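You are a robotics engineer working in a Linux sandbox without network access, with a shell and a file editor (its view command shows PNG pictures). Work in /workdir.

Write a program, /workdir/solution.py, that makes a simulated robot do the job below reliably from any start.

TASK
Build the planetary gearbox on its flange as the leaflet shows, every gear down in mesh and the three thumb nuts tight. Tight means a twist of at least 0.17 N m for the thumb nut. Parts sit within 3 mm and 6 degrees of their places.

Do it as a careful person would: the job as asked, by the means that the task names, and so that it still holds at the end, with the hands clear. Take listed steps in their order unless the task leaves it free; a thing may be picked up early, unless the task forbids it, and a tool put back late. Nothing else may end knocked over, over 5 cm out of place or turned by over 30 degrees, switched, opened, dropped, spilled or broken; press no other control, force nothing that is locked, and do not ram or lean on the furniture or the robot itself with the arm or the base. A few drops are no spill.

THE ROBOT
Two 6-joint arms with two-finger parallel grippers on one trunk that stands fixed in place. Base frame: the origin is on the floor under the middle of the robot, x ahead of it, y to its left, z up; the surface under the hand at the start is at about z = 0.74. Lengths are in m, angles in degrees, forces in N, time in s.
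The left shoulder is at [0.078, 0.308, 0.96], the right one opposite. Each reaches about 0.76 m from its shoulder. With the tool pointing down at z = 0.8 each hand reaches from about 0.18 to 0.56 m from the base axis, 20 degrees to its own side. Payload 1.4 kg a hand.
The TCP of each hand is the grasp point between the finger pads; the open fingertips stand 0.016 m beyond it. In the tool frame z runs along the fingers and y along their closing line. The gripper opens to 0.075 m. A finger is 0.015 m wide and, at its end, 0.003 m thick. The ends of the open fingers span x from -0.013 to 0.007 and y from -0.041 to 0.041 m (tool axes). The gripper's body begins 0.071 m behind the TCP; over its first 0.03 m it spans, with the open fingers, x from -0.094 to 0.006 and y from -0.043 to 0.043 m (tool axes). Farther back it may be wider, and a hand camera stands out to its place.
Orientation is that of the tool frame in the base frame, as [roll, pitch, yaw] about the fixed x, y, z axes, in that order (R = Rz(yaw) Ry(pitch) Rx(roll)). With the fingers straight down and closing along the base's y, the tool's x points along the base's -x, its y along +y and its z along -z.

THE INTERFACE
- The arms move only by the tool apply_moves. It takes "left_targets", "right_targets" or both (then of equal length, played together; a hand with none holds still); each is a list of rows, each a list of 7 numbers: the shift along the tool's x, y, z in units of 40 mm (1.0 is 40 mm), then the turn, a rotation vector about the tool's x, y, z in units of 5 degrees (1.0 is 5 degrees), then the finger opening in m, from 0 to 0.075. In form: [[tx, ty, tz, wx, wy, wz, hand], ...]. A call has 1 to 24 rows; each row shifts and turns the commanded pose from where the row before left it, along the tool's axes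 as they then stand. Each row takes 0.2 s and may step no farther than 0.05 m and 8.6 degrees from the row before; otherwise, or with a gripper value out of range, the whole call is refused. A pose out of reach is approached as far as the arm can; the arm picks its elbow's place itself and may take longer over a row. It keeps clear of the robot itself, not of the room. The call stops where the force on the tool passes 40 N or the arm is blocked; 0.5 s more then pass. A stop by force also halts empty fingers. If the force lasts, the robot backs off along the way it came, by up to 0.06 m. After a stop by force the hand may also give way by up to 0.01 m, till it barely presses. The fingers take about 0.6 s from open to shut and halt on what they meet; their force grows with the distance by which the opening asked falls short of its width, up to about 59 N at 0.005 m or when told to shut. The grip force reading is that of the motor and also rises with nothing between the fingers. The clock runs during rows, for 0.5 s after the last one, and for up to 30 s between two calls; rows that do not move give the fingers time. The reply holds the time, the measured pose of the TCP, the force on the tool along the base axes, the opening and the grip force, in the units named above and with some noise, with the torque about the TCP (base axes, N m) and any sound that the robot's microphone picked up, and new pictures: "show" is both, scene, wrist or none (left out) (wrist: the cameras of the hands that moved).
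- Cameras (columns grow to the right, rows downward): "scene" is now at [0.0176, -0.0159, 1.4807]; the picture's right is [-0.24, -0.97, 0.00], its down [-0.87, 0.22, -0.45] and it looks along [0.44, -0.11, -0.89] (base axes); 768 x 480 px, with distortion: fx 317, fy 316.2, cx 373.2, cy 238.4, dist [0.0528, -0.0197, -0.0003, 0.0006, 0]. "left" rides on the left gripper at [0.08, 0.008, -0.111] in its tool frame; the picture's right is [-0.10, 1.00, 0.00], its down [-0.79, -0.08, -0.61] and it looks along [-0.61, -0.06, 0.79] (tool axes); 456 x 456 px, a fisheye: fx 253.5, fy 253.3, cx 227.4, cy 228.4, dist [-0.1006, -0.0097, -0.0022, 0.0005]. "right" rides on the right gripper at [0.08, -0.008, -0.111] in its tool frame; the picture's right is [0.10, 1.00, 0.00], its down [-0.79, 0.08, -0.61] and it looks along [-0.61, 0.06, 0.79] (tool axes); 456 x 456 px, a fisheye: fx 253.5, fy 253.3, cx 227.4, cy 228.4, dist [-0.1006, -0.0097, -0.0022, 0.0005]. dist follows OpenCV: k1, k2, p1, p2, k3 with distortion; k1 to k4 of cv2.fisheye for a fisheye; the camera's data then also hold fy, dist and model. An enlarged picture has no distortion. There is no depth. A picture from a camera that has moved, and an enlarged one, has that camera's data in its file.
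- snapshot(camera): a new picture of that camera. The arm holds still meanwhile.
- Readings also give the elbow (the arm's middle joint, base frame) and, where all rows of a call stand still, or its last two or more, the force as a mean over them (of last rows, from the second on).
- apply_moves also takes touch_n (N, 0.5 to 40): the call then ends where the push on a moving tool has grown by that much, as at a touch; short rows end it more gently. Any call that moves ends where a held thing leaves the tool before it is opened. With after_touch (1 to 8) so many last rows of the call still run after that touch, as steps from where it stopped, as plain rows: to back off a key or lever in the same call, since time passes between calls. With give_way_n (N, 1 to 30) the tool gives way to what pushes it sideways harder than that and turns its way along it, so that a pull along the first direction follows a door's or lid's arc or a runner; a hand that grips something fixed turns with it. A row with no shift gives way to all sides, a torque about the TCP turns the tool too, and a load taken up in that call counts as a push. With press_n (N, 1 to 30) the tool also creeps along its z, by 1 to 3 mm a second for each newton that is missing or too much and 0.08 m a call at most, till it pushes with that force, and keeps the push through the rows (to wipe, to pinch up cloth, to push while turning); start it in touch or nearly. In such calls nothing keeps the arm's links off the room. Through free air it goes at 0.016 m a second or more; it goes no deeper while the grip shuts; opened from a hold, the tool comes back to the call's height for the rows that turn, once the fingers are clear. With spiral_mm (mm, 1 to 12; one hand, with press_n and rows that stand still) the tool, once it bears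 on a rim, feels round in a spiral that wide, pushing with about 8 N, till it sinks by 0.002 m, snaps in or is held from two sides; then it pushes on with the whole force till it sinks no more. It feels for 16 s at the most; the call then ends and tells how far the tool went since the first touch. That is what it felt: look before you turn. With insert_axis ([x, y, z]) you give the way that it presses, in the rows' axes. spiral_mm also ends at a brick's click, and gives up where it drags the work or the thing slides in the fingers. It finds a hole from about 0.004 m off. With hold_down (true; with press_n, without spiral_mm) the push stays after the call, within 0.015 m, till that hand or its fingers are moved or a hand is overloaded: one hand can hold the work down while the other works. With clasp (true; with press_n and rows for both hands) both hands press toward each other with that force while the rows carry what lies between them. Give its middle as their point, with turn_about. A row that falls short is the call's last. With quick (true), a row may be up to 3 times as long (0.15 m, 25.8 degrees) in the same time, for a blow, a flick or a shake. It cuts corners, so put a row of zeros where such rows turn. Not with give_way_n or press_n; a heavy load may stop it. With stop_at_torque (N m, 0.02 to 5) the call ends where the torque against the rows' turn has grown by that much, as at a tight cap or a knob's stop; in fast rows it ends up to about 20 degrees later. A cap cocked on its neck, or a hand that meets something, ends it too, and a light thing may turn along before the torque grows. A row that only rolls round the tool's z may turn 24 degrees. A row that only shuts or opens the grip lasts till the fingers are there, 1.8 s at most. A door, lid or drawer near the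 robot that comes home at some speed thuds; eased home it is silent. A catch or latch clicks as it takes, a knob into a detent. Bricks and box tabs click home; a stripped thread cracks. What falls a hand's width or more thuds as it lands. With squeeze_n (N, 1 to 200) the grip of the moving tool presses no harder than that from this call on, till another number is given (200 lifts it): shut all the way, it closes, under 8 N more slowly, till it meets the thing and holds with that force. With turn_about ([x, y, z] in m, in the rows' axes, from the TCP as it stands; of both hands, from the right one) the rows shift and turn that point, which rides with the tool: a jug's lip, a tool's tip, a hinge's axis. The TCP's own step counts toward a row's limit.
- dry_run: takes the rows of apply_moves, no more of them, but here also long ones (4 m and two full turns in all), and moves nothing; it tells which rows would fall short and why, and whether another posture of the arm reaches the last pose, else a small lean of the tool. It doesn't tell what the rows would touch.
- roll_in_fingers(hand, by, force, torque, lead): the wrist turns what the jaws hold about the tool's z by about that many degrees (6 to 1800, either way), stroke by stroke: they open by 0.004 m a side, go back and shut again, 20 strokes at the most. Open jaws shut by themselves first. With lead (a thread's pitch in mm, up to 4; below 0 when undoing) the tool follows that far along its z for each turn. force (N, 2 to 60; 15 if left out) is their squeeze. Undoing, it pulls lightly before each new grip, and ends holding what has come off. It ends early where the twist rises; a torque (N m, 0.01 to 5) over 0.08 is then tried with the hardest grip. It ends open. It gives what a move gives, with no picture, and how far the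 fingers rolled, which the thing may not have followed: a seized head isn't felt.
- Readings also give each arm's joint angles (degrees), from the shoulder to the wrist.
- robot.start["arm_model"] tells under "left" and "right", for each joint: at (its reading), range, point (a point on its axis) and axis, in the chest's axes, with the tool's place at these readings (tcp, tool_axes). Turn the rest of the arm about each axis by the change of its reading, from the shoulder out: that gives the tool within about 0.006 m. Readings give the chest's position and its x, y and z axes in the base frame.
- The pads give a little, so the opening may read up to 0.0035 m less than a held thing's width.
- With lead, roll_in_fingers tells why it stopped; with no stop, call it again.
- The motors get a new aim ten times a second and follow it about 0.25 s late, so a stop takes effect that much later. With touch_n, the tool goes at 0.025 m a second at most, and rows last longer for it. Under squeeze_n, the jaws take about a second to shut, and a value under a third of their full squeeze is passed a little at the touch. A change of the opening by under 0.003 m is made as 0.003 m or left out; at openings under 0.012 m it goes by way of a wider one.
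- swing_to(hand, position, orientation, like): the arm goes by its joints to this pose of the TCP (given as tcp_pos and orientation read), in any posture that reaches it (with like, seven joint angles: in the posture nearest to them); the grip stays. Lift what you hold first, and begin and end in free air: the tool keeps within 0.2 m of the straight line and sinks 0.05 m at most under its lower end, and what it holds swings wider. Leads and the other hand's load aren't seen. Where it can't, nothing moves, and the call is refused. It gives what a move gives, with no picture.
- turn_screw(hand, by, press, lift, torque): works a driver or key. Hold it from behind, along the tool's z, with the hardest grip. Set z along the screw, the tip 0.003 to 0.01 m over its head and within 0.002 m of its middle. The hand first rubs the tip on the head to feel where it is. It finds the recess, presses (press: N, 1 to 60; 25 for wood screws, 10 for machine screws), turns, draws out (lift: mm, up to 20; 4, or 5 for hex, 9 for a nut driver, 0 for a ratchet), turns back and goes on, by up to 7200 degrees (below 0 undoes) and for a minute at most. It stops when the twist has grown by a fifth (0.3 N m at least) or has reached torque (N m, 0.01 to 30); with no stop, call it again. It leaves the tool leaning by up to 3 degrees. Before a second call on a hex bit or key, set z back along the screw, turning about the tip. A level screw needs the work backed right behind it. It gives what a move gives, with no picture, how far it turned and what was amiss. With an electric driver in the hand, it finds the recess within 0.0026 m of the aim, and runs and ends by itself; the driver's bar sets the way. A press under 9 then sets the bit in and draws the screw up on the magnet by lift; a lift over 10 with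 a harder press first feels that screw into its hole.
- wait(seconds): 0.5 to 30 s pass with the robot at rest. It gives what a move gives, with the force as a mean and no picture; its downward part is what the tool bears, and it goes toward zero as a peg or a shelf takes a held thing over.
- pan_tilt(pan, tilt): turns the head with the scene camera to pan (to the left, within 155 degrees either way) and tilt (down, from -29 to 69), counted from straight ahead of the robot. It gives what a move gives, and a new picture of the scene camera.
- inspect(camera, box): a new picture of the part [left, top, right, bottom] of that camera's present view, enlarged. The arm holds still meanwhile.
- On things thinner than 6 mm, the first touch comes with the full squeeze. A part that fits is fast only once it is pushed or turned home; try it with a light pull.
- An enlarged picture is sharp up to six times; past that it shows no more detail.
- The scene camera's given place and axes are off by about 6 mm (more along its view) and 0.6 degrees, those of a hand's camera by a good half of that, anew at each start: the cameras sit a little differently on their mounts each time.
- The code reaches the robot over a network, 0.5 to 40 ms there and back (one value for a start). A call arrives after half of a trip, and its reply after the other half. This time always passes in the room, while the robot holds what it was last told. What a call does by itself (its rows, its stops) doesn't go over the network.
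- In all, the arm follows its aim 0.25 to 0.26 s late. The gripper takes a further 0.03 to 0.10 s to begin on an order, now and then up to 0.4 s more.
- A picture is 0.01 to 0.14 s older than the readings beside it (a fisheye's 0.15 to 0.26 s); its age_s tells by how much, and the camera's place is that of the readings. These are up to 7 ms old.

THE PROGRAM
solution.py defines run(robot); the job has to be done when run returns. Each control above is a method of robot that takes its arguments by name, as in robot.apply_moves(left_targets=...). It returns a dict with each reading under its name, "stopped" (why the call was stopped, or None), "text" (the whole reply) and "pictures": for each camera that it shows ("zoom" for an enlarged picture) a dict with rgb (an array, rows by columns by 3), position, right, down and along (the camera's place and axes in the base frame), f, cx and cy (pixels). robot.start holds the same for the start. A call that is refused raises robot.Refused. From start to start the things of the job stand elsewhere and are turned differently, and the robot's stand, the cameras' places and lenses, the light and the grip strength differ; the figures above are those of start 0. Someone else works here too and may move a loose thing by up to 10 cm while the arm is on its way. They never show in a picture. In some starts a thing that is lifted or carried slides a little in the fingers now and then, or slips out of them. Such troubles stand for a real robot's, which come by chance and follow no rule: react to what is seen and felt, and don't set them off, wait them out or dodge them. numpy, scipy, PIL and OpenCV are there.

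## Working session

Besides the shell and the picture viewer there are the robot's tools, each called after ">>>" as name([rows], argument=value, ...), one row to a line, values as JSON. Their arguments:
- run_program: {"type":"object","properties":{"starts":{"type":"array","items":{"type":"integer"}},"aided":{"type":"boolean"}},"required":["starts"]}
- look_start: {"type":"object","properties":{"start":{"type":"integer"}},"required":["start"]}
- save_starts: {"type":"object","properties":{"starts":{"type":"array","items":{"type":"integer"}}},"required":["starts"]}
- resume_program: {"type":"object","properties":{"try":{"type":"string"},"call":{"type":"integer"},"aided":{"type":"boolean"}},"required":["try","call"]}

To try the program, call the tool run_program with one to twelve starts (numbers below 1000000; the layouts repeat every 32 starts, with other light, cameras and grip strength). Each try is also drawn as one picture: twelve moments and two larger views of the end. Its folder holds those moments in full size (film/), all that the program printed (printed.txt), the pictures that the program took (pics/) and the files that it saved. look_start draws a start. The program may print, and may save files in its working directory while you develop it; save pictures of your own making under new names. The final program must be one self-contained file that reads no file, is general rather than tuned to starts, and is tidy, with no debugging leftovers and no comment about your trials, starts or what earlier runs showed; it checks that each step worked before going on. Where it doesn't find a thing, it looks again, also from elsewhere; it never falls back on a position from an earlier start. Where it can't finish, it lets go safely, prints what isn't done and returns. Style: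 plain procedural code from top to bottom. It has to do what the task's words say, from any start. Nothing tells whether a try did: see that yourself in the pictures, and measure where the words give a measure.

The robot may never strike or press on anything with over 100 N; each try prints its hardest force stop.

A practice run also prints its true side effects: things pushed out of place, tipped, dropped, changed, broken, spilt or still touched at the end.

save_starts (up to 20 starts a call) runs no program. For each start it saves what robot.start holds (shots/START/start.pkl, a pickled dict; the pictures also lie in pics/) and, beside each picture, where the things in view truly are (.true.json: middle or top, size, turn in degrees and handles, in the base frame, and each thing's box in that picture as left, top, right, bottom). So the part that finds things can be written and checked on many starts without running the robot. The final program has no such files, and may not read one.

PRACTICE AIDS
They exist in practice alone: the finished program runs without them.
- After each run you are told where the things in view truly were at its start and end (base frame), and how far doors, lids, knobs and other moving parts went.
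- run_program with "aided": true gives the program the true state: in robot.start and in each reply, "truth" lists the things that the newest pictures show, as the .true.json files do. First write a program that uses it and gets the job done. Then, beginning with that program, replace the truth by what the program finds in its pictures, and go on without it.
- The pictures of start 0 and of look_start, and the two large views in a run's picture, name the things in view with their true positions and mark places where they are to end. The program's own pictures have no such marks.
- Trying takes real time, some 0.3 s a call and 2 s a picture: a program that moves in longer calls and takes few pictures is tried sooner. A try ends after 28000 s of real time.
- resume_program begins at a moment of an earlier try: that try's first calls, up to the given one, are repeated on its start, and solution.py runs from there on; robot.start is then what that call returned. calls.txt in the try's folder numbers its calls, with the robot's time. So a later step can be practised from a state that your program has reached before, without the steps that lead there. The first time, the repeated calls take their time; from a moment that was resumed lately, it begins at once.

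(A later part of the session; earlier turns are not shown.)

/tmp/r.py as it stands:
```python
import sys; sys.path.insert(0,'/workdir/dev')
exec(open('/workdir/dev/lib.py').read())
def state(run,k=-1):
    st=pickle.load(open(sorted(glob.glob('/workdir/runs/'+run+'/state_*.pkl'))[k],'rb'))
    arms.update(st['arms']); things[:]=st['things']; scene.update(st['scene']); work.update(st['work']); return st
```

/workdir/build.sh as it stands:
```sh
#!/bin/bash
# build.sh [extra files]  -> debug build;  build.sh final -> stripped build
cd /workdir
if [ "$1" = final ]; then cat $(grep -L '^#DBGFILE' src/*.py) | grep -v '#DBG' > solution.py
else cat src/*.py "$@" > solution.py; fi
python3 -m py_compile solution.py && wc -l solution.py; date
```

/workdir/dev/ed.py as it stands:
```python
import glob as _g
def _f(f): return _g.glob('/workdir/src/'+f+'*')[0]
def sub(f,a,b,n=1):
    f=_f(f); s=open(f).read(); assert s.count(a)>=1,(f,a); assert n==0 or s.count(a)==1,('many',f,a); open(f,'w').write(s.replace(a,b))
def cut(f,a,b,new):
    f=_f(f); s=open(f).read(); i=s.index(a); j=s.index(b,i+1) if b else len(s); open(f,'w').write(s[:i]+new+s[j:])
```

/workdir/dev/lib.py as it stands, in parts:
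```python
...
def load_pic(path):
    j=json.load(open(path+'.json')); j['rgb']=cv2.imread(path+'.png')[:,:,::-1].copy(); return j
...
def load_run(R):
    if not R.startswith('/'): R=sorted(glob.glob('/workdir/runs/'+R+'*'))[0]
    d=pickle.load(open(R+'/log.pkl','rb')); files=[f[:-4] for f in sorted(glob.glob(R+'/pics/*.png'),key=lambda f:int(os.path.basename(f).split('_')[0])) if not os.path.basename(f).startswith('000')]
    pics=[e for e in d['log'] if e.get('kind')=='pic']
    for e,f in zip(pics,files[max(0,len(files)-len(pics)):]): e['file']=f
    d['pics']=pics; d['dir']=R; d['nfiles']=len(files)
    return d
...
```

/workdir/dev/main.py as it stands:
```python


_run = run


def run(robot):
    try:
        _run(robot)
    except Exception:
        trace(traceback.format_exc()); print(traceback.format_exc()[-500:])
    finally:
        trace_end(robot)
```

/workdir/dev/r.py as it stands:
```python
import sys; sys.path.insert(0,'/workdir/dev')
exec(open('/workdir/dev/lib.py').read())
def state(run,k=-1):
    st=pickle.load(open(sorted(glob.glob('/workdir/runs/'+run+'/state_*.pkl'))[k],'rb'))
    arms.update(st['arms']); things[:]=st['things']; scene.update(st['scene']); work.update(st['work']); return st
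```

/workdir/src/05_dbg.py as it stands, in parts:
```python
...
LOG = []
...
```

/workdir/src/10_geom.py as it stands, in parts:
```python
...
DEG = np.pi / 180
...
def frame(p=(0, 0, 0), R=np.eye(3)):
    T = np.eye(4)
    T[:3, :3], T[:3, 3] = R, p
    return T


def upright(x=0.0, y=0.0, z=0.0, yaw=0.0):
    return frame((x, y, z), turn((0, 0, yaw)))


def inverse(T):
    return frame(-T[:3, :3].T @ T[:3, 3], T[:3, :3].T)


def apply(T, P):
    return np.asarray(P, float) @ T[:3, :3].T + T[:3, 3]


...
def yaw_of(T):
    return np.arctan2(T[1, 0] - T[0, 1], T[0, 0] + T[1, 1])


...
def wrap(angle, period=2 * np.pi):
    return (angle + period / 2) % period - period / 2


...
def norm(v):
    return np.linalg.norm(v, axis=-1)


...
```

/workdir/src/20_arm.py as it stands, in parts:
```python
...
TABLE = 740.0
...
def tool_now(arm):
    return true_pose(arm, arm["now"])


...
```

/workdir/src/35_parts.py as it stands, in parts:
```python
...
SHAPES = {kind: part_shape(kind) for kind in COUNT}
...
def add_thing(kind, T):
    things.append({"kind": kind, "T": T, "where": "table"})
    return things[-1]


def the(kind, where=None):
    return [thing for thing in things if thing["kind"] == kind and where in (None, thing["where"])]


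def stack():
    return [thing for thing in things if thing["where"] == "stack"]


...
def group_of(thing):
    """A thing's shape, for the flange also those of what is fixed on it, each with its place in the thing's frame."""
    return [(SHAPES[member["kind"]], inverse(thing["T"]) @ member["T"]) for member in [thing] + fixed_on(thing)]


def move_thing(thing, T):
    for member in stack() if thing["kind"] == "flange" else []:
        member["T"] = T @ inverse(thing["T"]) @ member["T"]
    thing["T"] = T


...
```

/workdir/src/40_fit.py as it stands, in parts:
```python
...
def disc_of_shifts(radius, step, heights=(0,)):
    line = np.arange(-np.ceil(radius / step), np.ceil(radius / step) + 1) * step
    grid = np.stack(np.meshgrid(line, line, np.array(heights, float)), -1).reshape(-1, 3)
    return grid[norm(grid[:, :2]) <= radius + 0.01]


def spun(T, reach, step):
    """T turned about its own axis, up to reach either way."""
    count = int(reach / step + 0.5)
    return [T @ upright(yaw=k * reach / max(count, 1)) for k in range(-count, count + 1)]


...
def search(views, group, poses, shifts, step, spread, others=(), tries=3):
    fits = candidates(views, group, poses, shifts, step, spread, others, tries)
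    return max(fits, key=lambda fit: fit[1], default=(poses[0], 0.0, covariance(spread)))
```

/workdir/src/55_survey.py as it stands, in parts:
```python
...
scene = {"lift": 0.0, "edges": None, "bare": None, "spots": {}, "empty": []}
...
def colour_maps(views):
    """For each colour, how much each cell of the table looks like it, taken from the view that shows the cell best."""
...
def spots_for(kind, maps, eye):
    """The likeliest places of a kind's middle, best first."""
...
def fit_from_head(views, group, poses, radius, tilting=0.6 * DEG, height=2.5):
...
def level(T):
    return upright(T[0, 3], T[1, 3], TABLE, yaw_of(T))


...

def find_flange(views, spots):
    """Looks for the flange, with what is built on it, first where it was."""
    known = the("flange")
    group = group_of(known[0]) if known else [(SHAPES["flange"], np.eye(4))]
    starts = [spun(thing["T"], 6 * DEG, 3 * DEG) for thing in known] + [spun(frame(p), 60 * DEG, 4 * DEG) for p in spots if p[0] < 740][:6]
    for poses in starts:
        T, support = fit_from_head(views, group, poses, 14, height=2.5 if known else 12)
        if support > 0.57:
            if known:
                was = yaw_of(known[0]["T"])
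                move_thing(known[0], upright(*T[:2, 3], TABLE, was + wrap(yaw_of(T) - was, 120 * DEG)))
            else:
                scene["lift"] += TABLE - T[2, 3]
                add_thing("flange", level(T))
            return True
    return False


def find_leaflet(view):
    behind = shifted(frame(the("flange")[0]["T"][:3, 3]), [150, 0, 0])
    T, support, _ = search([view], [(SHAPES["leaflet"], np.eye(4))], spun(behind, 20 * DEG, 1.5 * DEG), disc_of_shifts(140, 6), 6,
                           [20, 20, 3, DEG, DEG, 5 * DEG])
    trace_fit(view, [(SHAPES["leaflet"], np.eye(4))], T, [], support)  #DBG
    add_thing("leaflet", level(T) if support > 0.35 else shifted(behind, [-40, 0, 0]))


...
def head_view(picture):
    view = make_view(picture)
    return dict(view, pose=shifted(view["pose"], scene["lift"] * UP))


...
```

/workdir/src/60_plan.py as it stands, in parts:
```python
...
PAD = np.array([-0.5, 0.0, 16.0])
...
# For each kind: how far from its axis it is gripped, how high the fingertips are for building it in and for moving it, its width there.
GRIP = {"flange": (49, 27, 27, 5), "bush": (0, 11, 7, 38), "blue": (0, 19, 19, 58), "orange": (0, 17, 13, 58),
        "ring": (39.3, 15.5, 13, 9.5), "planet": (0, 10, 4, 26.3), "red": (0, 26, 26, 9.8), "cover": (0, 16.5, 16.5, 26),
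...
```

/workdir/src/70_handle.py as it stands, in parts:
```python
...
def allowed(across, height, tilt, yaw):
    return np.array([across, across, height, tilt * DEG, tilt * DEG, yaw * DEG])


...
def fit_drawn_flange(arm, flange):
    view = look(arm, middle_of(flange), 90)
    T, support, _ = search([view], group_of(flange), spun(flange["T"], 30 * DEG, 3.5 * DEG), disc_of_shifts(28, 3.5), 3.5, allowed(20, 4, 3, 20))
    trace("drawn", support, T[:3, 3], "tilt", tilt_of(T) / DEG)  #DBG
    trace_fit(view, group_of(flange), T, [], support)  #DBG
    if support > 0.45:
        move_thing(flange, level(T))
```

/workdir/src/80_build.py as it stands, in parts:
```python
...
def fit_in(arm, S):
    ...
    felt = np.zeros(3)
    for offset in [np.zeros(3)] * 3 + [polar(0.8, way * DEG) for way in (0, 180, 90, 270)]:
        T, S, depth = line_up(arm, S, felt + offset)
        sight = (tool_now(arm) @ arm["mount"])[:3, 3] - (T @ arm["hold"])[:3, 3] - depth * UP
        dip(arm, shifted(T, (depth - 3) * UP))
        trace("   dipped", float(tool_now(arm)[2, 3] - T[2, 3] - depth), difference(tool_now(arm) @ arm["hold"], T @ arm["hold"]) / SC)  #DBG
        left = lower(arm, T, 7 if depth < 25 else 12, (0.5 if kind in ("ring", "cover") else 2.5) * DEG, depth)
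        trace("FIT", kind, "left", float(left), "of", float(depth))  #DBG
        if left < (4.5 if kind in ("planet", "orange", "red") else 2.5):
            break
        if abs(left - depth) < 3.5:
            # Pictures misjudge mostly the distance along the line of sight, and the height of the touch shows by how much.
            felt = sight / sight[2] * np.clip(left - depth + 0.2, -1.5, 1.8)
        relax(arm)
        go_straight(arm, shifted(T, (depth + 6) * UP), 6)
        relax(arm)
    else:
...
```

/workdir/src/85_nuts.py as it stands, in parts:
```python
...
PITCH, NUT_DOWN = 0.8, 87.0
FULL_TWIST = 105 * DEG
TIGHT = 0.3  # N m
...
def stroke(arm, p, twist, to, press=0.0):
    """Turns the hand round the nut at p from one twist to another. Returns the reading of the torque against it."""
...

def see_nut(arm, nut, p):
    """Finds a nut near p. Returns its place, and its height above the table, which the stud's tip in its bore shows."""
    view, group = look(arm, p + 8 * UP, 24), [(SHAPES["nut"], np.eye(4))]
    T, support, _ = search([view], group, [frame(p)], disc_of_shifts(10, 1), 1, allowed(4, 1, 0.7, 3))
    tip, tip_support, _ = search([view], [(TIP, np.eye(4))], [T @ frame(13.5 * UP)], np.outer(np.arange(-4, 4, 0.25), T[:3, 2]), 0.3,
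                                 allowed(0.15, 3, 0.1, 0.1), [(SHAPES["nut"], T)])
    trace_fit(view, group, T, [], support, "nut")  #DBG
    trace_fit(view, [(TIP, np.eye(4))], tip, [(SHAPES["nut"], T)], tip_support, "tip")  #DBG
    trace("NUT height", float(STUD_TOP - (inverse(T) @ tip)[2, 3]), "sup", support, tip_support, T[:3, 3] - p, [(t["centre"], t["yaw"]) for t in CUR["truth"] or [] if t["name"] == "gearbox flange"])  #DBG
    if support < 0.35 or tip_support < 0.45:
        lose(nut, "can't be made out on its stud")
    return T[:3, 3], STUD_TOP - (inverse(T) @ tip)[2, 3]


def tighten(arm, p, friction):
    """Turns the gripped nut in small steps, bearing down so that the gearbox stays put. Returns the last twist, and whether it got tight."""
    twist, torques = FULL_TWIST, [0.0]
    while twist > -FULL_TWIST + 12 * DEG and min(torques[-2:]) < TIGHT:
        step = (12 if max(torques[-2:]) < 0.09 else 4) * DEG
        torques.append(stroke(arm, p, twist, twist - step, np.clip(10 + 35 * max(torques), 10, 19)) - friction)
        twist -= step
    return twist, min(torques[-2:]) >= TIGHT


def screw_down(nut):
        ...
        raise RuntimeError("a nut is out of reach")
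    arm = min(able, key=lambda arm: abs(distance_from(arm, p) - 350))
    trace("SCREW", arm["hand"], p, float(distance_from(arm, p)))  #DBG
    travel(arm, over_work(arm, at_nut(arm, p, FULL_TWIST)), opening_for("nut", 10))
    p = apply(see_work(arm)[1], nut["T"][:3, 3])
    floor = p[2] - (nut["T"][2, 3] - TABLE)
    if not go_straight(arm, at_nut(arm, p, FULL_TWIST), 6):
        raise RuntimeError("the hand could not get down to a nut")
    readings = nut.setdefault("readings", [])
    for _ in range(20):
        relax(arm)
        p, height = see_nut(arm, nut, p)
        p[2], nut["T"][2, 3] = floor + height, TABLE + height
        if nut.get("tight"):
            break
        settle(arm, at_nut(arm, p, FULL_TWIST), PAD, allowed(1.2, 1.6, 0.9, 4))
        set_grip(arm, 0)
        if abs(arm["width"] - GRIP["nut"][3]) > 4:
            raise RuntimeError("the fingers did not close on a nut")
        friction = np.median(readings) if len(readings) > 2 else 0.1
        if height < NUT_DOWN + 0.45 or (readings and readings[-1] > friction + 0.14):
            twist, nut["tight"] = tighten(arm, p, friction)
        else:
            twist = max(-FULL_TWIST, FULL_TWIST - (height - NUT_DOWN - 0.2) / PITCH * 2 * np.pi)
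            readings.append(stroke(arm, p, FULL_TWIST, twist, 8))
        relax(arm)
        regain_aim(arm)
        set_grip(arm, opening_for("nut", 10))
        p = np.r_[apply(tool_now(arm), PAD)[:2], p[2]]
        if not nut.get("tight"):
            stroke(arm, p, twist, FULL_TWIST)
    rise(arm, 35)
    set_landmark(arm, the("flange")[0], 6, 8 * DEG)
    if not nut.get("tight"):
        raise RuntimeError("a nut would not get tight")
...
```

View /tmp/p.png

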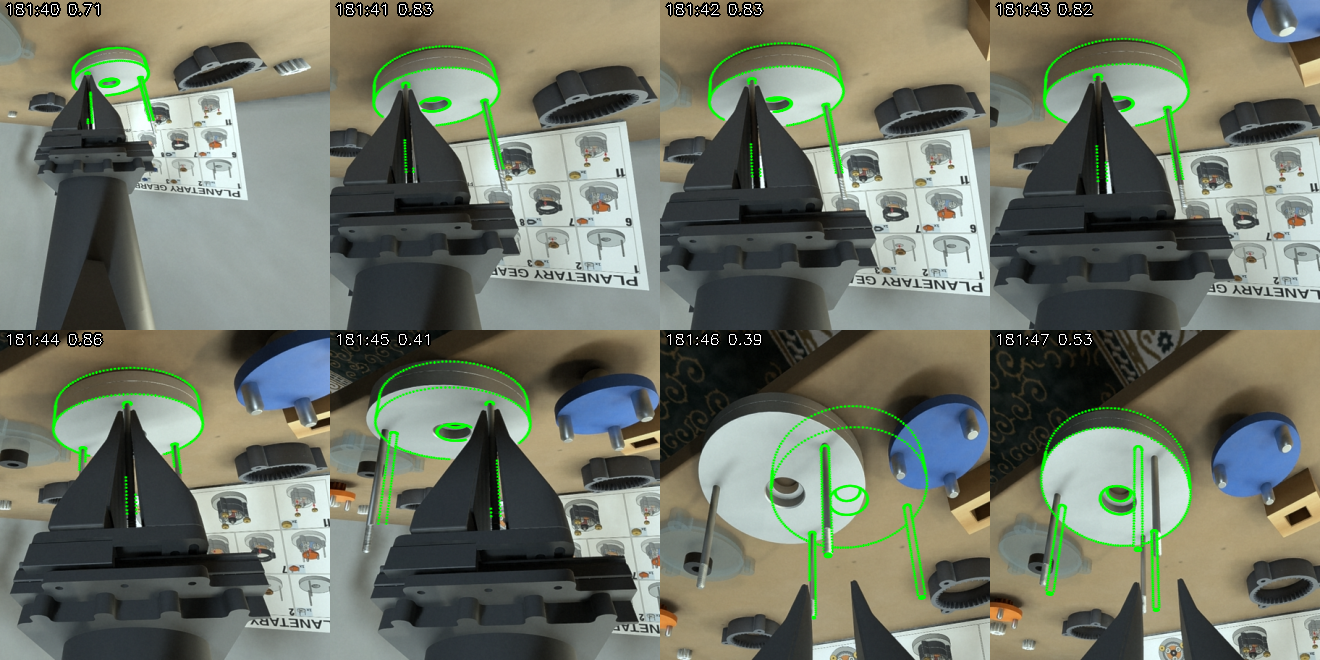

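```bash
cd /workdir && cp -r src old/src_run031 && python3 - <<'E'
exec(open('/workdir/dev/ed.py').read())
sub('70','''    T, support, _ = search([view], group_of(flange), spun(flange["T"], 30 * DEG, 3.5 * DEG), disc_of_shifts(28, 3.5), 3.5, allowed(20, 4, 3, 20))
''','''    stud = frame(apply(tool_now(arm), PAD))
    swung = [U @ inverse(stud) @ flange["T"] for U in spun(stud, 55 * DEG, 3.5 * DEG)]
    T, support, _ = search([view], group_of(flange), swung, disc_of_shifts(24, 3.5), 3.5, allowed(20, 4, 3, 20))
''')
sub('60','"bush": (0, 11, 7, 38)','"bush": (0, 12, 7, 38)')
sub('80','''kind in ("planet", "orange", "red") else 2.5''','''kind in ("bush", "planet", "orange", "red") else 2.5''')
sub('85','''def see_nut(arm, nut, p):
    """Finds a nut near p. Returns its place, and its height above the table, which the stud's tip in its bore shows."""''','''def see_nut(arm, nut, p):
    """Finds a nut near p. Returns its place, and its height above the table, which the stud's tip in its bore shows."""''')
sub('85','''    readings = nut.setdefault("readings", [])
''','''    readings, highest = nut.setdefault("readings", []), np.inf
''')
sub('85','''        p, height = see_nut(arm, nut, p)
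        p[2], nut''','''        p, height = see_nut(arm, nut, p)
        # A glint on the stud can pass for its tip, so the nut is never taken to be much higher than its turns have left it.
        height = min(height, highest)
        p[2], nut''')
sub('85','''            readings.append(stroke(arm, p, FULL_TWIST, twist, 8))
''','''            readings.append(stroke(arm, p, FULL_TWIST, twist, 8))
        highest = height - PITCH * (FULL_TWIST - twist) / (2 * np.pi) + 0.2
''')
sub('85','''and min(torques[-2:]) < TIGHT:''','''and np.mean(torques[-2:]) < TIGHT:''')
sub('85','''    return twist, min(torques[-2:]) >= TIGHT''','''    return twist, np.mean(torques[-2:]) >= TIGHT''')
cut('55','def find_flange','def find_leaflet','''def find_flange(views, spots):
    """Looks for the flange, with what is built on it, first where it was."""
    known = the("flange")
    group = group_of(known[0]) if known else [(SHAPES["flange"], np.eye(4))]
    starts = [(spun(thing["T"], 6 * DEG, 3 * DEG), 14) for thing in known]
    starts += [(spun(frame(p), 60 * DEG, 4 * DEG), 40 if stack() else 14) for p in spots if p[0] < 740][:6]
    for poses, radius in starts:
        T, support = fit_from_head(views, group, poses, radius, height=2.5 if known else 12)
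        if support > 0.57:
            if known:
                was = known[0]["T"]
                move_thing(known[0], upright(*T[:2, 3], TABLE, yaw_of(was) + wrap(yaw_of(T) - yaw_of(was), 120 * DEG)))
                for nut in the("nut", "stack") if norm((T - was)[:2, 3]) > 25 else ():
                    nut["tight"] = False
            else:
                scene["lift"] += TABLE - T[2, 3]
                add_thing("flange", level(T))
            return True
    return False


''')
E
grep -n "def fixed_on" -A5 src/35_parts.py; grep -n "def spun" -A5 src/40_fit.py;  ./build.sh dev/main.py; cat > /tmp/t.py <<'E'
exec(open('/workdir/dev/r.py').read())
d=load_run('/workdir/runs/031_start162')
import glob
print(sorted(glob.glob('/workdir/runs/031_start162/state_*.pkl'))[-12:-9])
st=state('031_start162',-11)
for first in (243,266):
    st=state('031_start162',-11)
    views=[head_view(load_pic(e['file'])) for e in d['pics'][first:first+7]]
    for v in views: v['number']=0
    print([e['file'][-14:] for e in d['pics'][first:first+7]])
    maps, eye = colour_maps(views), views[0]["pose"][:3, 3]
    sp=spots_for("flange", maps, eye); print(np.round(sp[:6]))
    t0=time.time(); print(find_flange(views,sp), the('flange')[0]['T'][:2,3], yaw_of(the('flange')[0]['T'])/DEG, time.time()-t0)
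    print([round(e['support'],2) for e in LOG if 'support' in e])
E
python3 /tmp/t.py
```

```text
156:def fixed_on(thing):
157-    return [member for member in stack() if thing["kind"] == "flange" and member["kind"] in ("bush", "ring", "cover")]
158-
159-
160-def group_of(thing):
161-    """A thing's shape, for the flange also those of what is fixed on it, each with its place in the thing's frame."""
193:def spun(T, reach, step):
194-    """T turned about its own axis, up to reach either way."""
195-    count = int(reach / step + 0.5)
196-    return [T @ upright(yaw=k * reach / max(count, 1)) for k in range(-count, count + 1)]
197-
198-
2599 solution.py
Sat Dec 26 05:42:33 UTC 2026
['/workdir/runs/031_start162/state_1077.pkl', '/workdir/runs/031_start162/state_1110.pkl', '/workdir/runs/031_start162/state_1142.pkl']
['ics/1202_scene', 'pics/1203_zoom', 'pics/1204_zoom', 'pics/1205_zoom', 'pics/1206_zoom', 'pics/1207_zoom', 'pics/1208_zoom']
[[432. -36. 740.]
 [797. -18. 740.]
 [734. -91. 740.]
 [697. 253. 740.]
 [801. -87. 740.]
 [789. 298. 740.]]
True [398.84 -42.63] -16.92508962645156 0.6560485363006592
[0.19, 0.61]
['ics/1234_scene', 'pics/1235_zoom', 'pics/1236_zoom', 'pics/1237_zoom', 'pics/1238_zoom', 'pics/1239_zoom', 'pics/1240_zoom']
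[[432. -36. 740.]
 [734. -91. 740.]
 [797. -18. 740.]
 [697. 253. 740.]
 [801. -85. 740.]
 [789. 298. 740.]]
True [398.88 -42.71] -17.057513356668398 0.6431403160095215
[0.19, 0.61, 0.19, 0.6]
```

```bash
cd /workdir && python3 - <<'E'
exec(open('/workdir/dev/ed.py').read())
sub('55','if support > 0.57:','if support > (0.5 if stack() else 0.57):')
E
sed -n '175,$p' src/60_plan.py; ./build.sh final; grep -nE "trace|LOG|CUR|DBG|truth|SC\b|open\(|pickle|number" solution.py; python3 -m pyflakes solution.py 2>&1 | head; awk 'length>170' solution.py | wc -l; wc -c solution.py
```

```text
    if known[key] < (0.8 if brush else 2.5):
        return np.inf
    return (max(0, stretch - 450) / 40) ** 2 + (twist / (70 * DEG)) ** 2 + (max(0, 9 - known[key]) / 3) ** 2


def lean_cost(lean, building):
    return (lean / ((14 if building else 30) * DEG)) ** 2 + (max(0, lean - 42 * DEG) / (7 * DEG)) ** 2


def can_work_at(arm, T, lift, slack=4):
    """Whether the arm reaches T and the pose lift above it, even if they turn out to lie slack farther off."""
    out = polar(slack, bearing(arm, T[:3, 3]))
    return all(reachable(arm, shifted(T, d), 4 * DEG) is not None for d in (out + lift * UP, out - 4 * UP, -out))


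def whim():
    """A random extra cost, so that after repeated setbacks another way is tried."""
    return 8 * dice.random() * (work["setbacks"] > 1)


def plan_transfer(thing, seats, leans, building, hands=HANDS, lift=30):
    """The best arm, grip and seat for taking a thing to one of the seats, given as (cost, pose), or None."""
    kind, options, known = thing["kind"], [], {}
    here = obstacles(thing["T"][:3, 3])
    there = {S[:3, 3].round().tobytes(): S[:3, 3] for _, S in seats}
    there = {key: obstacles(p, thing) for key, p in there.items()}
    for hand in hands:
        arm = arms[hand]
        for G, lean in grips(kind, leans, building):
            cost = pose_cost(arm, thing["T"] @ G, opening_for(kind, room_round(thing)), here, known) + lean_cost(lean, building)
            if cost < np.inf:
                options.append((cost + 0.5 * arm["parked"] + whim(), hand, G))
    plans = []
    for cost, hand, G in sorted(options, key=lambda option: option[0]):
        if plans and cost + min(extra for extra, _ in seats) > plans[0][0]:
            break
        arm, ends = arms[hand], []
        if not can_work_at(arm, thing["T"] @ G, 30):
            continue
        for extra, S in seats:
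            if not plans or cost + extra < plans[0][0]:
                ends.append((cost + extra + pose_cost(arm, S @ G, opening_for(kind, 3.5), there[S[:3, 3].round().tobytes()], known), S))
        for total, S in sorted(ends, key=lambda end: end[0])[:6]:
            if total < (plans[0][0] if plans else np.inf) and can_work_at(arm, S @ G, lift, 8 if building else 4):
                plans = [(total, arm, G, S)]
    return plans[0][1:] if plans else None


def plan_righting(thing, hands, brush):
    """As plan_transfer, for standing a part up at a free place, or else for laying it there with its top toward the arm."""
    kind, options, known = thing["kind"], [], {}
    here, leeway, lying = obstacles(thing["T"][:3, 3]), LEEWAY[kind] * DEG, 90 * DEG
    if kind in TIPPED and tilt_of(thing["T"]) < 140 * DEG:
        lying = TIPPED[kind] * DEG
    for G in all_grips(kind):
        T, width = thing["T"] @ G, opening_for(kind, room_round(thing), G)
        for hand in hands if T[2, 2] < -0.5 and abs(T[2, 1]) < 0.65 else ():
            cost = pose_cost(arms[hand], T, width, here, known, brush) + (T[2, 1] / 0.2) ** 2 + (T[2, 0] / 0.5) ** 2 + whim()
            for lean in np.arange(-40, 41, 10) * DEG if cost < np.inf else ():
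                left = tilt_of(tool_pose(UP, 0, lean) @ inverse(G))
                extra = 2 * (left / leeway) ** 2 if left < leeway else 14 + abs(left - lying) / (2 * DEG)
                if extra < 22:
                    options.append((cost + extra + (lean / (30 * DEG)) ** 2, hand, G, lean, left < leeway))
    places, best = [(cost, p, obstacles(p, thing)) for cost, p in free_places(thing)[:30]], (np.inf, None)
    for cost, hand, G, lean, stands in sorted(options, key=lambda option: option[0]):
        arm = arms[hand]
        if cost + 1 > best[0]:
            break
        for extra, p, there in places if can_work_at(arm, thing["T"] @ G, 12, 2) else ():
            for twist in np.arange(-90, 91, 30) * DEG if cost + extra < best[0] else ():
                S = resting_pose(kind, p, (tool_pose(p, bearing(arm, p) + twist, lean) @ inverse(G))[:3, :3])
                astray = 0 if stands else abs(wrap(np.arctan2(S[1, 2], S[0, 2]) - bearing(arm, p) - np.pi))
                total = cost + extra + astray / (30 * DEG) + pose_cost(arm, S @ G, opening_for(kind, 6), there, known)
                if total < best[0] and can_work_at(arm, S @ G, 30):
                    best = (total, (arm, G, S))
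    return best[1]


def distance_to_way(P, a, b):
    """How far the points P lie, seen from above, from the line between a and b."""
    P, a, way = P[..., :2], a[:2], (b - a)[:2]
    return norm(P - a - np.clip((P - a) @ way / max(way @ way, 1e-9), 0, 1)[..., None] * way)


def in_the_way(P):
    """For each loose thing, whether it would hinder bringing the flange to each of the points P and building there."""
    start = the("flange")[0]["T"][:3, 3]
    loose = [thing for thing in things if thing["where"] == "table" and thing["kind"] not in ("flange", "leaflet")]
    middles, sizes = np.array([middle_of(thing) for thing in loose]).reshape(-1, 3), np.array([SIZE[thing["kind"]] for thing in loose])
    return loose, np.array([distance_to_way(middles, start, p) < sizes + (78 if norm(p - start) > 1 else 0) for p in P])


def handy(p, spare=0):
    """Whether the gearbox can be built with its flange at p."""
    return room_to_edge(p) > 60 + spare and p[0] > 320 + spare and 290 + spare < distance_from(nearest_arm(p), p) < (410 if stack() else 400) - spare


def choose_work_spot():
    """A place for the flange where an upright hand reaches all of it, with few parts to move out of its way."""
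    start = the("flange")[0]["T"][:3, 3]
    P = np.vstack([start, GRID[:200:5, 305:560:5].reshape(-1, 3)])
    near, far = np.sort([distance_from(arm, P) for arm in arms.values()], axis=0)
    P, near, far = (x[(room_to_edge(P) > 85) & (P[:, 0] > 335) & (near > 300) & (near < 388)] for x in (P, near, far))
    loose, hinders = in_the_way(P)
    effort = np.array([1.0 if thing["kind"] in GRIP else 1e3 for thing in loose])
    cost = ((near - 355).clip(0) / 22) ** 2 + ((far - 420).clip(0) / 50) ** 2 + hinders @ effort + norm(P - start) / 150
    return P[(cost + whim() / 2 * dice.random(len(P))).argmin()]


def free_places(thing):
    """Free places on the table for a thing, as (cost, point), the cheaper the better it can be built in from there."""
    P, size = GRID[:270:7, 130:730:7].reshape(-1, 3), SIZE[thing["kind"]]
    room = np.minimum(room_to_edge(P) + 8, distance_to_way(P, the("flange")[0]["T"][:3, 3], work["spot"]) - 72) - size
    for other in things:
        if other["kind"] == "leaflet":
            x, y, _ = apply(inverse(other["T"]), P).T
            room = np.minimum(room, np.maximum(-x, np.abs(y) - 210) - 30 - size)
        elif other is not thing and other["where"] == "table":
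            room = np.minimum(room, norm(P[:, :2] - middle_of(other)[:2]) - SIZE[other["kind"]] - size)
    cost = np.min([((distance_from(arm, P) - 420).clip(0) / 22) ** 2 + ((300 - distance_from(arm, P)).clip(0) / 15) ** 2 for arm in builders(thing)], axis=0)
    cost = cost + ((40 - room).clip(0) / 10) ** 2 + norm(P - thing["T"][:3, 3]) / 300
    places = []
    for k in np.argsort(np.where(room > 16, cost, np.inf))[:(room > 16).sum()]:
        if all(norm(P[k] - p) > 45 for _, p in places) and len(places) < 60:
            places.append((cost[k], P[k]))
    return places


def builders(thing):
    """The arms that are near enough to the work spot to build a thing in."""
    nearest, other = sorted(arms.values(), key=lambda arm: distance_from(arm, work["spot"]))
    fit = distance_from(other, work["spot"]) < 465 and thing.get("moves", 0) < 1
    return [nearest, other] if fit else [nearest]
2459 solution.py
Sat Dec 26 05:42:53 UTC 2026
981:    radius = max(radius, 2.5 * np.sqrt(np.trace(expected_spread(arm, thing["T"])[1][:2, :2])))
1084:def left_open(eye):
1231:    unexplained = {colour: cells * left_open(eye) for colour, cells in maps.items()}
python3.13: No module named pyflakes
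1
119237 solution.py
```

```bash
cd /workdir && cat > dev/unused.py <<'E'
import ast,collections,builtins,symtable
src=open('solution.py').read(); tree=ast.parse(src)
loads=collections.Counter(n.id for n in ast.walk(tree) if isinstance(n,ast.Name) and isinstance(n.ctx,ast.Load))
top=set()
for n in tree.body:
    if isinstance(n,ast.FunctionDef): top.add(n.name)
    elif isinstance(n,ast.Assign): top|={x.id for t in n.targets for x in ast.walk(t) if isinstance(x,ast.Name)}
    elif isinstance(n,(ast.Import,ast.ImportFrom)): top|={a.asname or a.name for a in n.names}
print('unused top',[t for t in top if not loads[t]])
def walk(t):
    for s in t.get_symbols():
        if s.is_global() and s.is_referenced() and s.get_name() not in top and not hasattr(builtins,s.get_name()): print('UNDEFINED',t.get_name(),s.get_name())
    for c in t.get_children(): walk(c)
walk(symtable.symtable(src,'s','exec'))
for f in tree.body:
    if isinstance(f,ast.FunctionDef):
        st={n.id for n in ast.walk(f) if isinstance(n,ast.Name) and isinstance(n.ctx,ast.Store)}|{a.arg for a in f.args.args}
        ld={n.id for n in ast.walk(f) if isinstance(n,ast.Name) and isinstance(n.ctx,ast.Load)}
        u=st-ld-{'_'}
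        if u: print(f.name,u)
        sh=st&top
        if sh: print('  shadows',f.name,sh)
keys=collections.Counter(n.value for n in ast.walk(tree) if isinstance(n,ast.Constant) and isinstance(n.value,str) and len(n.value)<16)
print([k for k,c in keys.items() if c==1])
E
python3 dev/unused.py; awk 'length>150' solution.py | wc -l; awk 'length>160 {print FNR": "length}' solution.py; grep -c '#' solution.py; grep -n '^ *#' solution.py | grep -v -- '-----' | cut -c1-190
```

```text
unused top ['run']
UNDEFINED top j
UNDEFINED top kind
UNDEFINED top s
UNDEFINED top x
UNDEFINED top z
UNDEFINED top y
  shadows settle {'allowed'}
  shadows hidden_by {'rise'}
  shadows sweep {'inside'}
fit_landmark {'support'}
  shadows find_table {'inside'}
  shadows colour_maps {'inside'}
  shadows best_view {'inside'}
  shadows plan_righting {'stands'}
['Pixels per mm.', 'fisheye', 'maps', 'arm_model', '_finger_force', 'radial', 'rgb', ' ', "can't be got at", 'readings', 'chest position', '_width', '_moment', 'ij', 'no ', ' was found', 'build in the ', 'tighten a nut', '.', 'position', 'Not done: ', 'tcp', 'axis', '_joint angles', '_tcp_pos', '_targets', 'lying', 'range', 'point', '_orientation', ', ', 'tool_axes', 'down', 'along']
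12
1357: 166
1700: 168
1942: 163
2221: 163
2284: 174
37
88:# The share of a motor's lag behind its aim by which the link in turn lags behind the motor's reading.
90:# How far an aim must lead each joint to overcome its friction, upward and downward.
93:# What each arm learns from its pictures: six joint offsets, five sags, a shift of its foot, and how the landmark that it looks at is off.
626:# The turn after which a part looks the same again; round ones have none.
628:# The height of the middle of a part's widest piece, which looks the same upside down.
740:        # A face seen edge on must not count many times over.
1011:# For each kind: its colour, and the inner radius, outer radius and height of the patch that shows this colour from above.
1015:# The tilt at which a carrier rests when it has tipped over.
1065:    # Glare can make brass as white as steel.
1239:# The gripper's body, the wrist and the camera on its stalk, as boxes in the tool's frame with some room round them.
1243:# For each kind: how far from its axis it is gripped, how high the fingertips are for building it in and for moving it, its width there.
1249:# How far from upright a part may be let go and still come to stand.
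1610:        # A ring's two faces can only be told apart from above.
1654:        # Far out, the shoulder's friction can hold the hand up by some millimetres.
1674:    # The pads draw the part to the middle between them and set it parallel to them.
1880:# The height of a part's underside above the table at home in the first stage (a nut's at the thread), and how deep it goes in.
2025:            # Pictures misjudge mostly the distance along the line of sight, and the height of the touch shows by how much.
2147:        # A glint on the stud can pass for its tip, so the nut is never taken to be much higher than its turns have left it.
2311:    # The first searches take only what is plain to see.
2411:                # Even shut fingers have room for a stud between them, and would lift the flange by it.
```

```bash
cd /workdir && cat src/30_shapes.py src/40_fit.py
```

```text
# ---------------------------------------------------------------- shapes: edges to look for, and solids that hide them

def shape():
    return {"points": [], "tangents": [], "walls": [], "tubes": [], "hulls": [], "bulk": []}


def add_circle(s, radius, z, at=(0, 0), span=(0, 2 * np.pi)):
    count = int(np.clip(radius * 7, 24, 150) * (span[1] - span[0]) / (2 * np.pi)) + 1
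    a = span[0] + (np.arange(count) + 0.5) / count * (span[1] - span[0])
    s["points"].append(np.c_[at[0] + radius * np.cos(a), at[1] + radius * np.sin(a), np.full(count, z)])
    s["tangents"].append(np.c_[-np.sin(a), np.cos(a), np.zeros(count)])


def add_line(s, corners, pitch=1.2):
    corners = np.array(corners, float)
    for a, b in zip(corners, corners[1:]):
        count = max(1, int(norm(b - a) / pitch))
        s["points"].append(a + np.outer((np.arange(count) + 0.5) / count, b - a))
        s["tangents"].append(np.tile(unit(b - a), (count, 1)))


def add_tube(s, radius, low, high, at=(0, 0), bore=0.0, wall=True):
    s["tubes"].append((at[0], at[1], bore, radius, low, high))
    if wall:
        s["walls"].append((at[0], at[1], radius, low, high))
        s["bulk"].append((at[0], at[1], radius, low, high))


def add_hull(s, corners):
    planes = np.unique(np.round(ConvexHull(corners).equations, 4), axis=0)
    middle = np.mean(corners, axis=0)
    s["hulls"].append((planes, middle, norm(np.array(corners) - middle).max()))


def finished(s):
    """Joins the edges up, and spreads points over the bulk's walls for keeping clear of it."""
    skin = [[x, y, 0] + polar(radius, a, z) for x, y, radius, low, high in s["bulk"]
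            for a in np.linspace(0, 2 * np.pi, max(6, int(radius * 1.5)) if radius else 1, endpoint=False)
            for z in np.linspace(low, high, int(np.ceil((high - low) / 6)) + 1)]
    return dict(s, points=np.vstack(s["points"]), tangents=np.vstack(s["tangents"]), skin=np.array(skin))


def outline(s, eye):
    """Points and tangents of a shape's edges, with the outlines of its round walls as seen from eye."""
    points, tangents = [s["points"]], [s["tangents"]]
    for x, y, radius, low, high in s["walls"]:
        away = np.hypot(eye[0] - x, eye[1] - y)
        if away > radius * 1.05:
            z = np.arange(low + 0.6, high - 0.4, 1.0 if high - low < 35 else 2.0)
            for side in (-1, 1):
                a = np.arctan2(eye[1] - y, eye[0] - x) + side * np.arccos(radius / away)
                points.append(np.outer(z, UP) + [x, y, 0] + polar(radius, a))
                tangents.append(np.tile(UP, (len(z), 1)))
    return np.vstack(points), np.vstack(tangents)


def within_radius(P, D, x, y, radius):
    """Where the rays P + t D enter and leave an upright cylinder."""
    ox, oy = P[:, 0] - x, P[:, 1] - y
    a = D[:, 0] ** 2 + D[:, 1] ** 2 + 1e-12
    b = ox * D[:, 0] + oy * D[:, 1]
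    square = b * b - a * (ox * ox + oy * oy - radius * radius)
    root = np.sqrt(np.maximum(square, 0))
    return (-b - root) / a, (-b + root) / a


def hidden_by(s, P, eye, grow=-0.12):
    """Which of the points P the shape, grown by so much, hides from eye (all in the shape's frame)."""
    D = eye - P
    rise = np.where(np.abs(D[:, 2]) < 1e-9, 1e-9, D[:, 2])
    hidden = np.zeros(len(P), bool)
    for x, y, bore, radius, low, high in s["tubes"]:
        t0, t1 = (low - grow - P[:, 2]) / rise, (high + grow - P[:, 2]) / rise
        enter, leave = within_radius(P, D, x, y, radius + grow)
        enter = np.maximum(np.maximum(enter, np.minimum(t0, t1)), 0)
        leave = np.minimum(np.minimum(leave, np.maximum(t0, t1)), 1)
        hit = leave > enter
        if bore > 0:
            first, last = within_radius(P, D, x, y, bore - grow)
            hit &= (enter < first) | (leave > last)
        hidden |= hit
    ray = unit(D)
    for planes, middle, size in s["hulls"]:
        to = middle - P
        near = np.flatnonzero(~hidden & ((to * to).sum(1) - (to * ray).sum(1) ** 2 < (size + max(grow, 0)) ** 2))
        if len(near):
            depth = P[near] @ planes[:, :3].T + planes[:, 3] - grow
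            rate = D[near] @ planes[:, :3].T
            t = -depth / np.where(np.abs(rate) < 1e-9, 1e-9, rate)
            enter = np.where(rate < 0, t, 0).max(1).clip(0)
            hidden[near] = np.where(rate >= 0, t, 1).min(1).clip(None, 1) > enter
    return hidden


def inside(s, P, depth):
    """Which of the points P lie at least so deep in the shape's solids."""
    found = np.zeros(len(P), bool)
    for x, y, bore, radius, low, high in s["tubes"]:
        away = norm(P[:, :2] - (x, y))
        found |= (away < radius - depth) & ((away > bore + depth) | (bore == 0)) & (P[:, 2] > low + depth) & (P[:, 2] < high - depth)
    for planes, _, _ in s["hulls"]:
        found |= (P @ planes[:, :3].T + planes[:, 3]).max(1) < -depth
    return found


FINGER = np.array([  # height along the tool, back edge, front edge, inner face, outer face
    [16, -2.2, 6.5, 0, 2.4], [11, -8.1, 6.55, 0, 3.56], [6, -12.6, 6.6, 0, 4.37], [0, -17.9, 6.65, 0.07, 5.42],
    [-8, -25.1, 6.7, 0.57, 6.73], [-14, -30.4, 6.75, 0.92, 8.06], [-24, -39.3, 6.85, 1.5, 12.25],
    [-36, -50, 6.95, 2.17, 17.13], [-52, -72, 7, 3, 24], [-64, -94, 7, 3, 25]])


@functools.lru_cache(maxsize=None)
def gripper_shape(width):
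    s = shape()
    for side in (1, -1):
        corners = np.array([[(x, side * (width / 2 + y), z) for x in (back, front) for y in (inner, outer)]
                            for z, back, front, inner, outer in FINGER])
        for k in (0, 2, 3):
            add_line(s, corners[:8, k], 0.8)
        add_line(s, [(5.8, side * (width / 2 + y), 16) for y in (0.5, 2.0)], 0.25)
        for first, last in ((0, 3), (3, 5), (5, 7), (7, 9)):
            add_hull(s, corners[first:last + 1].reshape(-1, 3))
    add_hull(s, [(x, y, z) for x in (-94, 8) for y in (-48, 48) for z in (-62, -100)])
    return finished(s)


# ---------------------------------------------------------------- fitting shapes to the edges in pictures

def project(view, P):
    """Pixels of points given in the frame in which view["pose"] is the camera's pose."""
    C = (P - view["pose"][:3, 3]) @ view["pose"][:3, :3]
    depth = np.maximum(C[..., 2], 1e-6)
    x, y = C[..., 0] / depth, C[..., 1] / depth
    d = view["dist"]
    if view["model"] == "fisheye":
        r = np.hypot(C[..., 0], C[..., 1]) + 1e-9
        a = np.arctan2(r, C[..., 2])
        scale = a * (1 + d[0] * a ** 2 + d[1] * a ** 4 + d[2] * a ** 6 + d[3] * a ** 8) / r
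        scale = np.where(a < 1.3, scale, 1e3)
        x, y = C[..., 0] * scale, C[..., 1] * scale
    elif view["model"] == "radial":
        r2 = np.minimum(x * x + y * y, 2.5)
        k = 1 + d[0] * r2 + d[1] * r2 ** 2 + d[4] * r2 ** 3
        x, y = x * k + 2 * d[2] * x * y + d[3] * (r2 + 2 * x * x), y * k + d[2] * (r2 + 2 * y * y) + 2 * d[3] * x * y
    return np.stack([view["f"] * x + view["cx"], view["fy"] * y + view["cy"]], -1)


def make_view(picture, pose=None):
    axes = Rotation.from_matrix(np.array([picture["right"], picture["down"], picture["along"]]).T).as_matrix()
    given = frame(np.array(picture["position"]) * 1000, axes)
    image = np.asarray(picture["rgb"], np.float32)
    fine = np.abs(cv2.Sobel(cv2.GaussianBlur(image, (0, 0), 0.9), cv2.CV_32F, 1, 0, ksize=1)) / 2
    return {"given": given, "pose": given if pose is None else pose, "image": image, "f": picture["f"],
            "fy": picture.get("fy", picture["f"]), "cx": picture["cx"], "cy": picture["cy"],
            "model": picture.get("model"), "dist": picture.get("dist"), "blockers": [], "unexplained": [1] * 8,
            "noise": max(0.35, float(np.percentile(norm(fine), 35)))}


def in_picture(view, pixels, margin=3):
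    rows, columns = view["image"].shape[:2]
    return ((pixels[..., 0] > margin) & (pixels[..., 0] < columns - 1 - margin)
            & (pixels[..., 1] > margin) & (pixels[..., 1] < rows - 1 - margin))


def sample(image, pixels):
    grid = np.ascontiguousarray(pixels.reshape(-1, pixels.shape[-2], 2), np.float32)
    values = cv2.remap(image, grid, None, cv2.INTER_LINEAR, borderMode=cv2.BORDER_REPLICATE)
    return values.reshape(pixels.shape[:-1] + image.shape[2:])


def seen(view, P, bodies):
    """Which points are in the picture and hidden neither by the bodies nor by the view's own blockers."""
    eye = view["pose"][:3, 3]
    free = in_picture(view, project(view, P))
    for s, T, grow in [(s, T, -0.12) for s, T in bodies] + view["blockers"]:
        back = inverse(T)
        free[free] = ~hidden_by(s, apply(back, P[free]), apply(back, eye), grow)
    return free


def visible_edges(view, group, T, others=()):
    """The edges that a view shows of a rigid group of (shape, place in T), in the frame of T."""
    points, tangents, lying = [], [], tilt_of(T) > 35 * DEG
    for s, place in group:
        P, D = outline(lying and s.get("lying") or s, apply(inverse(T @ place), view["pose"][:3, 3]))
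        points.append(apply(place, P))
        tangents.append(D @ place[:3, :3].T)
    P, D = np.vstack(points), np.vstack(tangents)
    free = np.flatnonzero(seen(view, apply(T, P), [(s, T @ place) for s, place in group] + list(others)))
    if lying and len(free):
        # A face seen edge on must not count many times over.
        cells = np.round(project(view, apply(T, P[free])) / (0.8 * scale_at(view, T[:3, 3])))
        free = free[np.sort(np.unique(cells @ [1, 4096], return_index=True)[1])]
    return P[free], D[free]


def pixels_and_normals(view, T, P, D):
    pixels = project(view, apply(T, P))
    along = unit(project(view, apply(T, P + 0.05 * D)) - pixels)
    return pixels, along[:, ::-1] * [1, -1]


def scale_at(view, p):
    """Pixels per mm."""
    return view["f"] / norm(p - view["pose"][:3, 3])


def find_edges(view, pixels, normals, reach):
    """For each model point, the offset along its normal of the likeliest edge, and that edge's strength (0 to 1)."""
    half = int(np.ceil(reach)) + 3
    steps = np.arange(-half, half + 1.0)
    line = pixels[:, None] + steps[:, None] * normals[:, None]
    sideways = (normals[:, ::-1] * [1, -1])[:, None]
    profile = sum(sample(view["image"], line + k * sideways) for k in (-2, -1, 0, 1, 2)) / 5
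    slope = norm((profile[:, 3:-1] - profile[:, 1:-3]) * 0.3 + (profile[:, 4:] - profile[:, :-4]) * 0.1)
    before, here, after = slope[:, :-2], slope[:, 1:-1], slope[:, 2:]
    offset = steps[3:-3] + 0.5 * (before - after) / np.minimum(before - 2 * here + after, -1e-6)
    excess = np.maximum(here - 1.2 * view["noise"], 0)
    strength = excess / (excess + 2.0 + view["noise"]) * ((here >= before) & (here > after))
    best = (strength * np.exp(-0.5 * (offset / (0.7 * reach)) ** 2)).argmax(1)
    rows = np.arange(len(pixels))
    return offset[rows, best].clip(-half, half), strength[rows, best]


def covariance(spread):
    return spread if np.ndim(spread) == 2 else np.diag(np.square(spread, dtype=float))


def refine(views, group, T, prior, spread, others=(), reach=1.5, slack=1e-5):
    """Pulls the pose T of a group onto the edges in the views, held by a prior pose with the given spread.

    Its size may be off by the share slack. Returns the pose, the share of its edges that are confirmed, and the pose's covariance."""
    stiffness = np.diag(np.r_[np.zeros(6), slack ** -2])
    stiffness[:6, :6] = np.linalg.inv(covariance(spread))
    support = 0.0
    for stage, fraction in enumerate((1, 1, 0.7, 0.5, 0.35, 0.25, 0.15, 0.1, 0.1)):
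        if stage % 4 == 0:
            edges = [visible_edges(view, group, T, others) for view in views]
        rows, misses, strengths, widths, scales = [], [], [], [], []
        for view, (P, D) in zip(views, edges):
            if len(P) == 0:
                continue
            pixels, normals = pixels_and_normals(view, T, P, D)
            width = max(2.0, reach * fraction * scale_at(view, T[:3, 3]))
            miss, strength = find_edges(view, pixels, normals, width)
            rows.append(np.stack([((project(view, apply(nudged(T, d[:6]), P * (1 + d[6]))) - pixels) * normals).sum(1) / d.sum()
                                  for d in np.diag([0.01] * 3 + [1e-4] * 4)], 1))
            misses.append(miss)
            strengths.append(strength)
            widths.append(np.full(len(P), width))
            scales.append(np.full(len(P), scale_at(view, T[:3, 3])))
        if sum(map(len, misses)) < 12:
            return T, 0.0, covariance(spread)
        J, miss, strength, width, scale = map(np.concatenate, (rows, misses, strengths, widths, scales))
        step = np.zeros(7)
        for _ in range(4):
            weight = strength / (1 + ((miss - J @ step) / (0.3 * width)) ** 2) ** 2 / (0.9 * width) ** 2
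            H = J.T @ (J * weight[:, None]) + stiffness
            step = np.linalg.solve(H, J.T @ (weight * miss) + stiffness[:, :6] @ difference(prior, T))
        T = nudged(T, step[:6])
        support = np.mean(np.minimum(2 * strength, 1) * np.exp(-0.5 * ((miss - J @ step) / np.maximum(0.9, 0.19 * scale)) ** 2))
    return T, float(support), np.linalg.inv(H)[:6, :6]


def direction_of(normals):
    return np.round(np.arctan2(normals[:, 1], normals[:, 0]) / (np.pi / 8)).astype(int) % 8


def edge_maps(view, blur):
    """For eight directions, how much each pixel looks like an edge across that direction, widened by blur pixels."""
    key = ("maps", round(blur))
    if key not in view:
        smooth = cv2.GaussianBlur(view["image"], (0, 0), 1.0)
        gx, gy = (cv2.Sobel(smooth, cv2.CV_32F, dx, 1 - dx) / 8 for dx in (1, 0))
        xx, xy, yy = (cv2.GaussianBlur((a * b).sum(2), (0, 0), 0.8) for a, b in ((gx, gx), (gx, gy), (gy, gy)))
        maps = []
        for a, unexplained in zip(np.arange(8) * np.pi / 8, view["unexplained"]):
            across = (xx + yy + np.cos(2 * a) * (xx - yy)) / 2 + np.sin(2 * a) * xy
            edge = np.sqrt(across.clip(0)) - 1.6 * np.sqrt((xx + yy - across).clip(0)) - 0.5 * view["noise"]
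            edge = (unexplained * edge.clip(0) / (edge.clip(0) + 1.5 + view["noise"])).astype(np.float32)
            if key[1] >= 1:
                edge = cv2.dilate(edge, cv2.getStructuringElement(cv2.MORPH_ELLIPSE, (2 * (key[1] // 2) + 1,) * 2))
                edge = cv2.GaussianBlur(edge, (0, 0), 0.5 * key[1])
            maps.append(edge)
        view[key] = np.array(maps)
    return view[key]


def sweep(views, group, poses, shifts, step, others=()):
    """Scores of the group at each of the poses, moved by each of the shifts."""
    scores = np.zeros((len(poses), len(shifts)))
    for i, U in enumerate(poses):
        count = 0
        for view in views:
            P, D = visible_edges(view, group, U, others)
            if len(P) == 0:
                continue
            pick = np.linspace(0, len(P) - 1, min(len(P), 260)).astype(int)
            way = direction_of(pixels_and_normals(view, U, P[pick], D[pick])[1])
            maps = edge_maps(view, 0.6 * step * scale_at(view, U[:3, 3]))
            for first in range(0, len(shifts), 200):
                pixels = project(view, apply(U, P[pick]) + shifts[first:first + 200, None])
                inside = in_picture(view, pixels, 0)
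                pixels = (pixels * inside[..., None] + 0.5).astype(int)
                scores[i, first:first + 200] += (maps[way, pixels[..., 1], pixels[..., 0]] * inside).mean(1) * len(P)
            count += len(P)
        scores[i] /= max(count, 30)
    return scores


def disc_of_shifts(radius, step, heights=(0,)):
    line = np.arange(-np.ceil(radius / step), np.ceil(radius / step) + 1) * step
    grid = np.stack(np.meshgrid(line, line, np.array(heights, float)), -1).reshape(-1, 3)
    return grid[norm(grid[:, :2]) <= radius + 0.01]


def spun(T, reach, step):
    """T turned about its own axis, up to reach either way."""
    count = int(reach / step + 0.5)
    return [T @ upright(yaw=k * reach / max(count, 1)) for k in range(-count, count + 1)]


def candidates(views, group, poses, shifts, step, spread, others, tries):
    """Sweeps round the poses and refines the best few distinct candidates."""
    scores = sweep(views, group, poses, shifts, step, others if norm(shifts[:, :2]).max() < 29 else ())
    fits = []
    for _ in range(tries):
        i, j = np.unravel_index(scores.argmax(), scores.shape)
        if scores[i, j] <= 0:
            break
        start = shifted(poses[i], shifts[j])
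        prior = shifted(start, [0, 0, -shifts[j][2]])
        fits.append(refine(views, group, start, prior, spread, others, reach=max(1.0, 1.2 * step)))
        scores[max(0, i - 1):i + 2, norm(shifts - shifts[j]) < 2.3 * step] = 0
    return fits


def search(views, group, poses, shifts, step, spread, others=(), tries=3):
    fits = candidates(views, group, poses, shifts, step, spread, others, tries)
    return max(fits, key=lambda fit: fit[1], default=(poses[0], 0.0, covariance(spread)))
```

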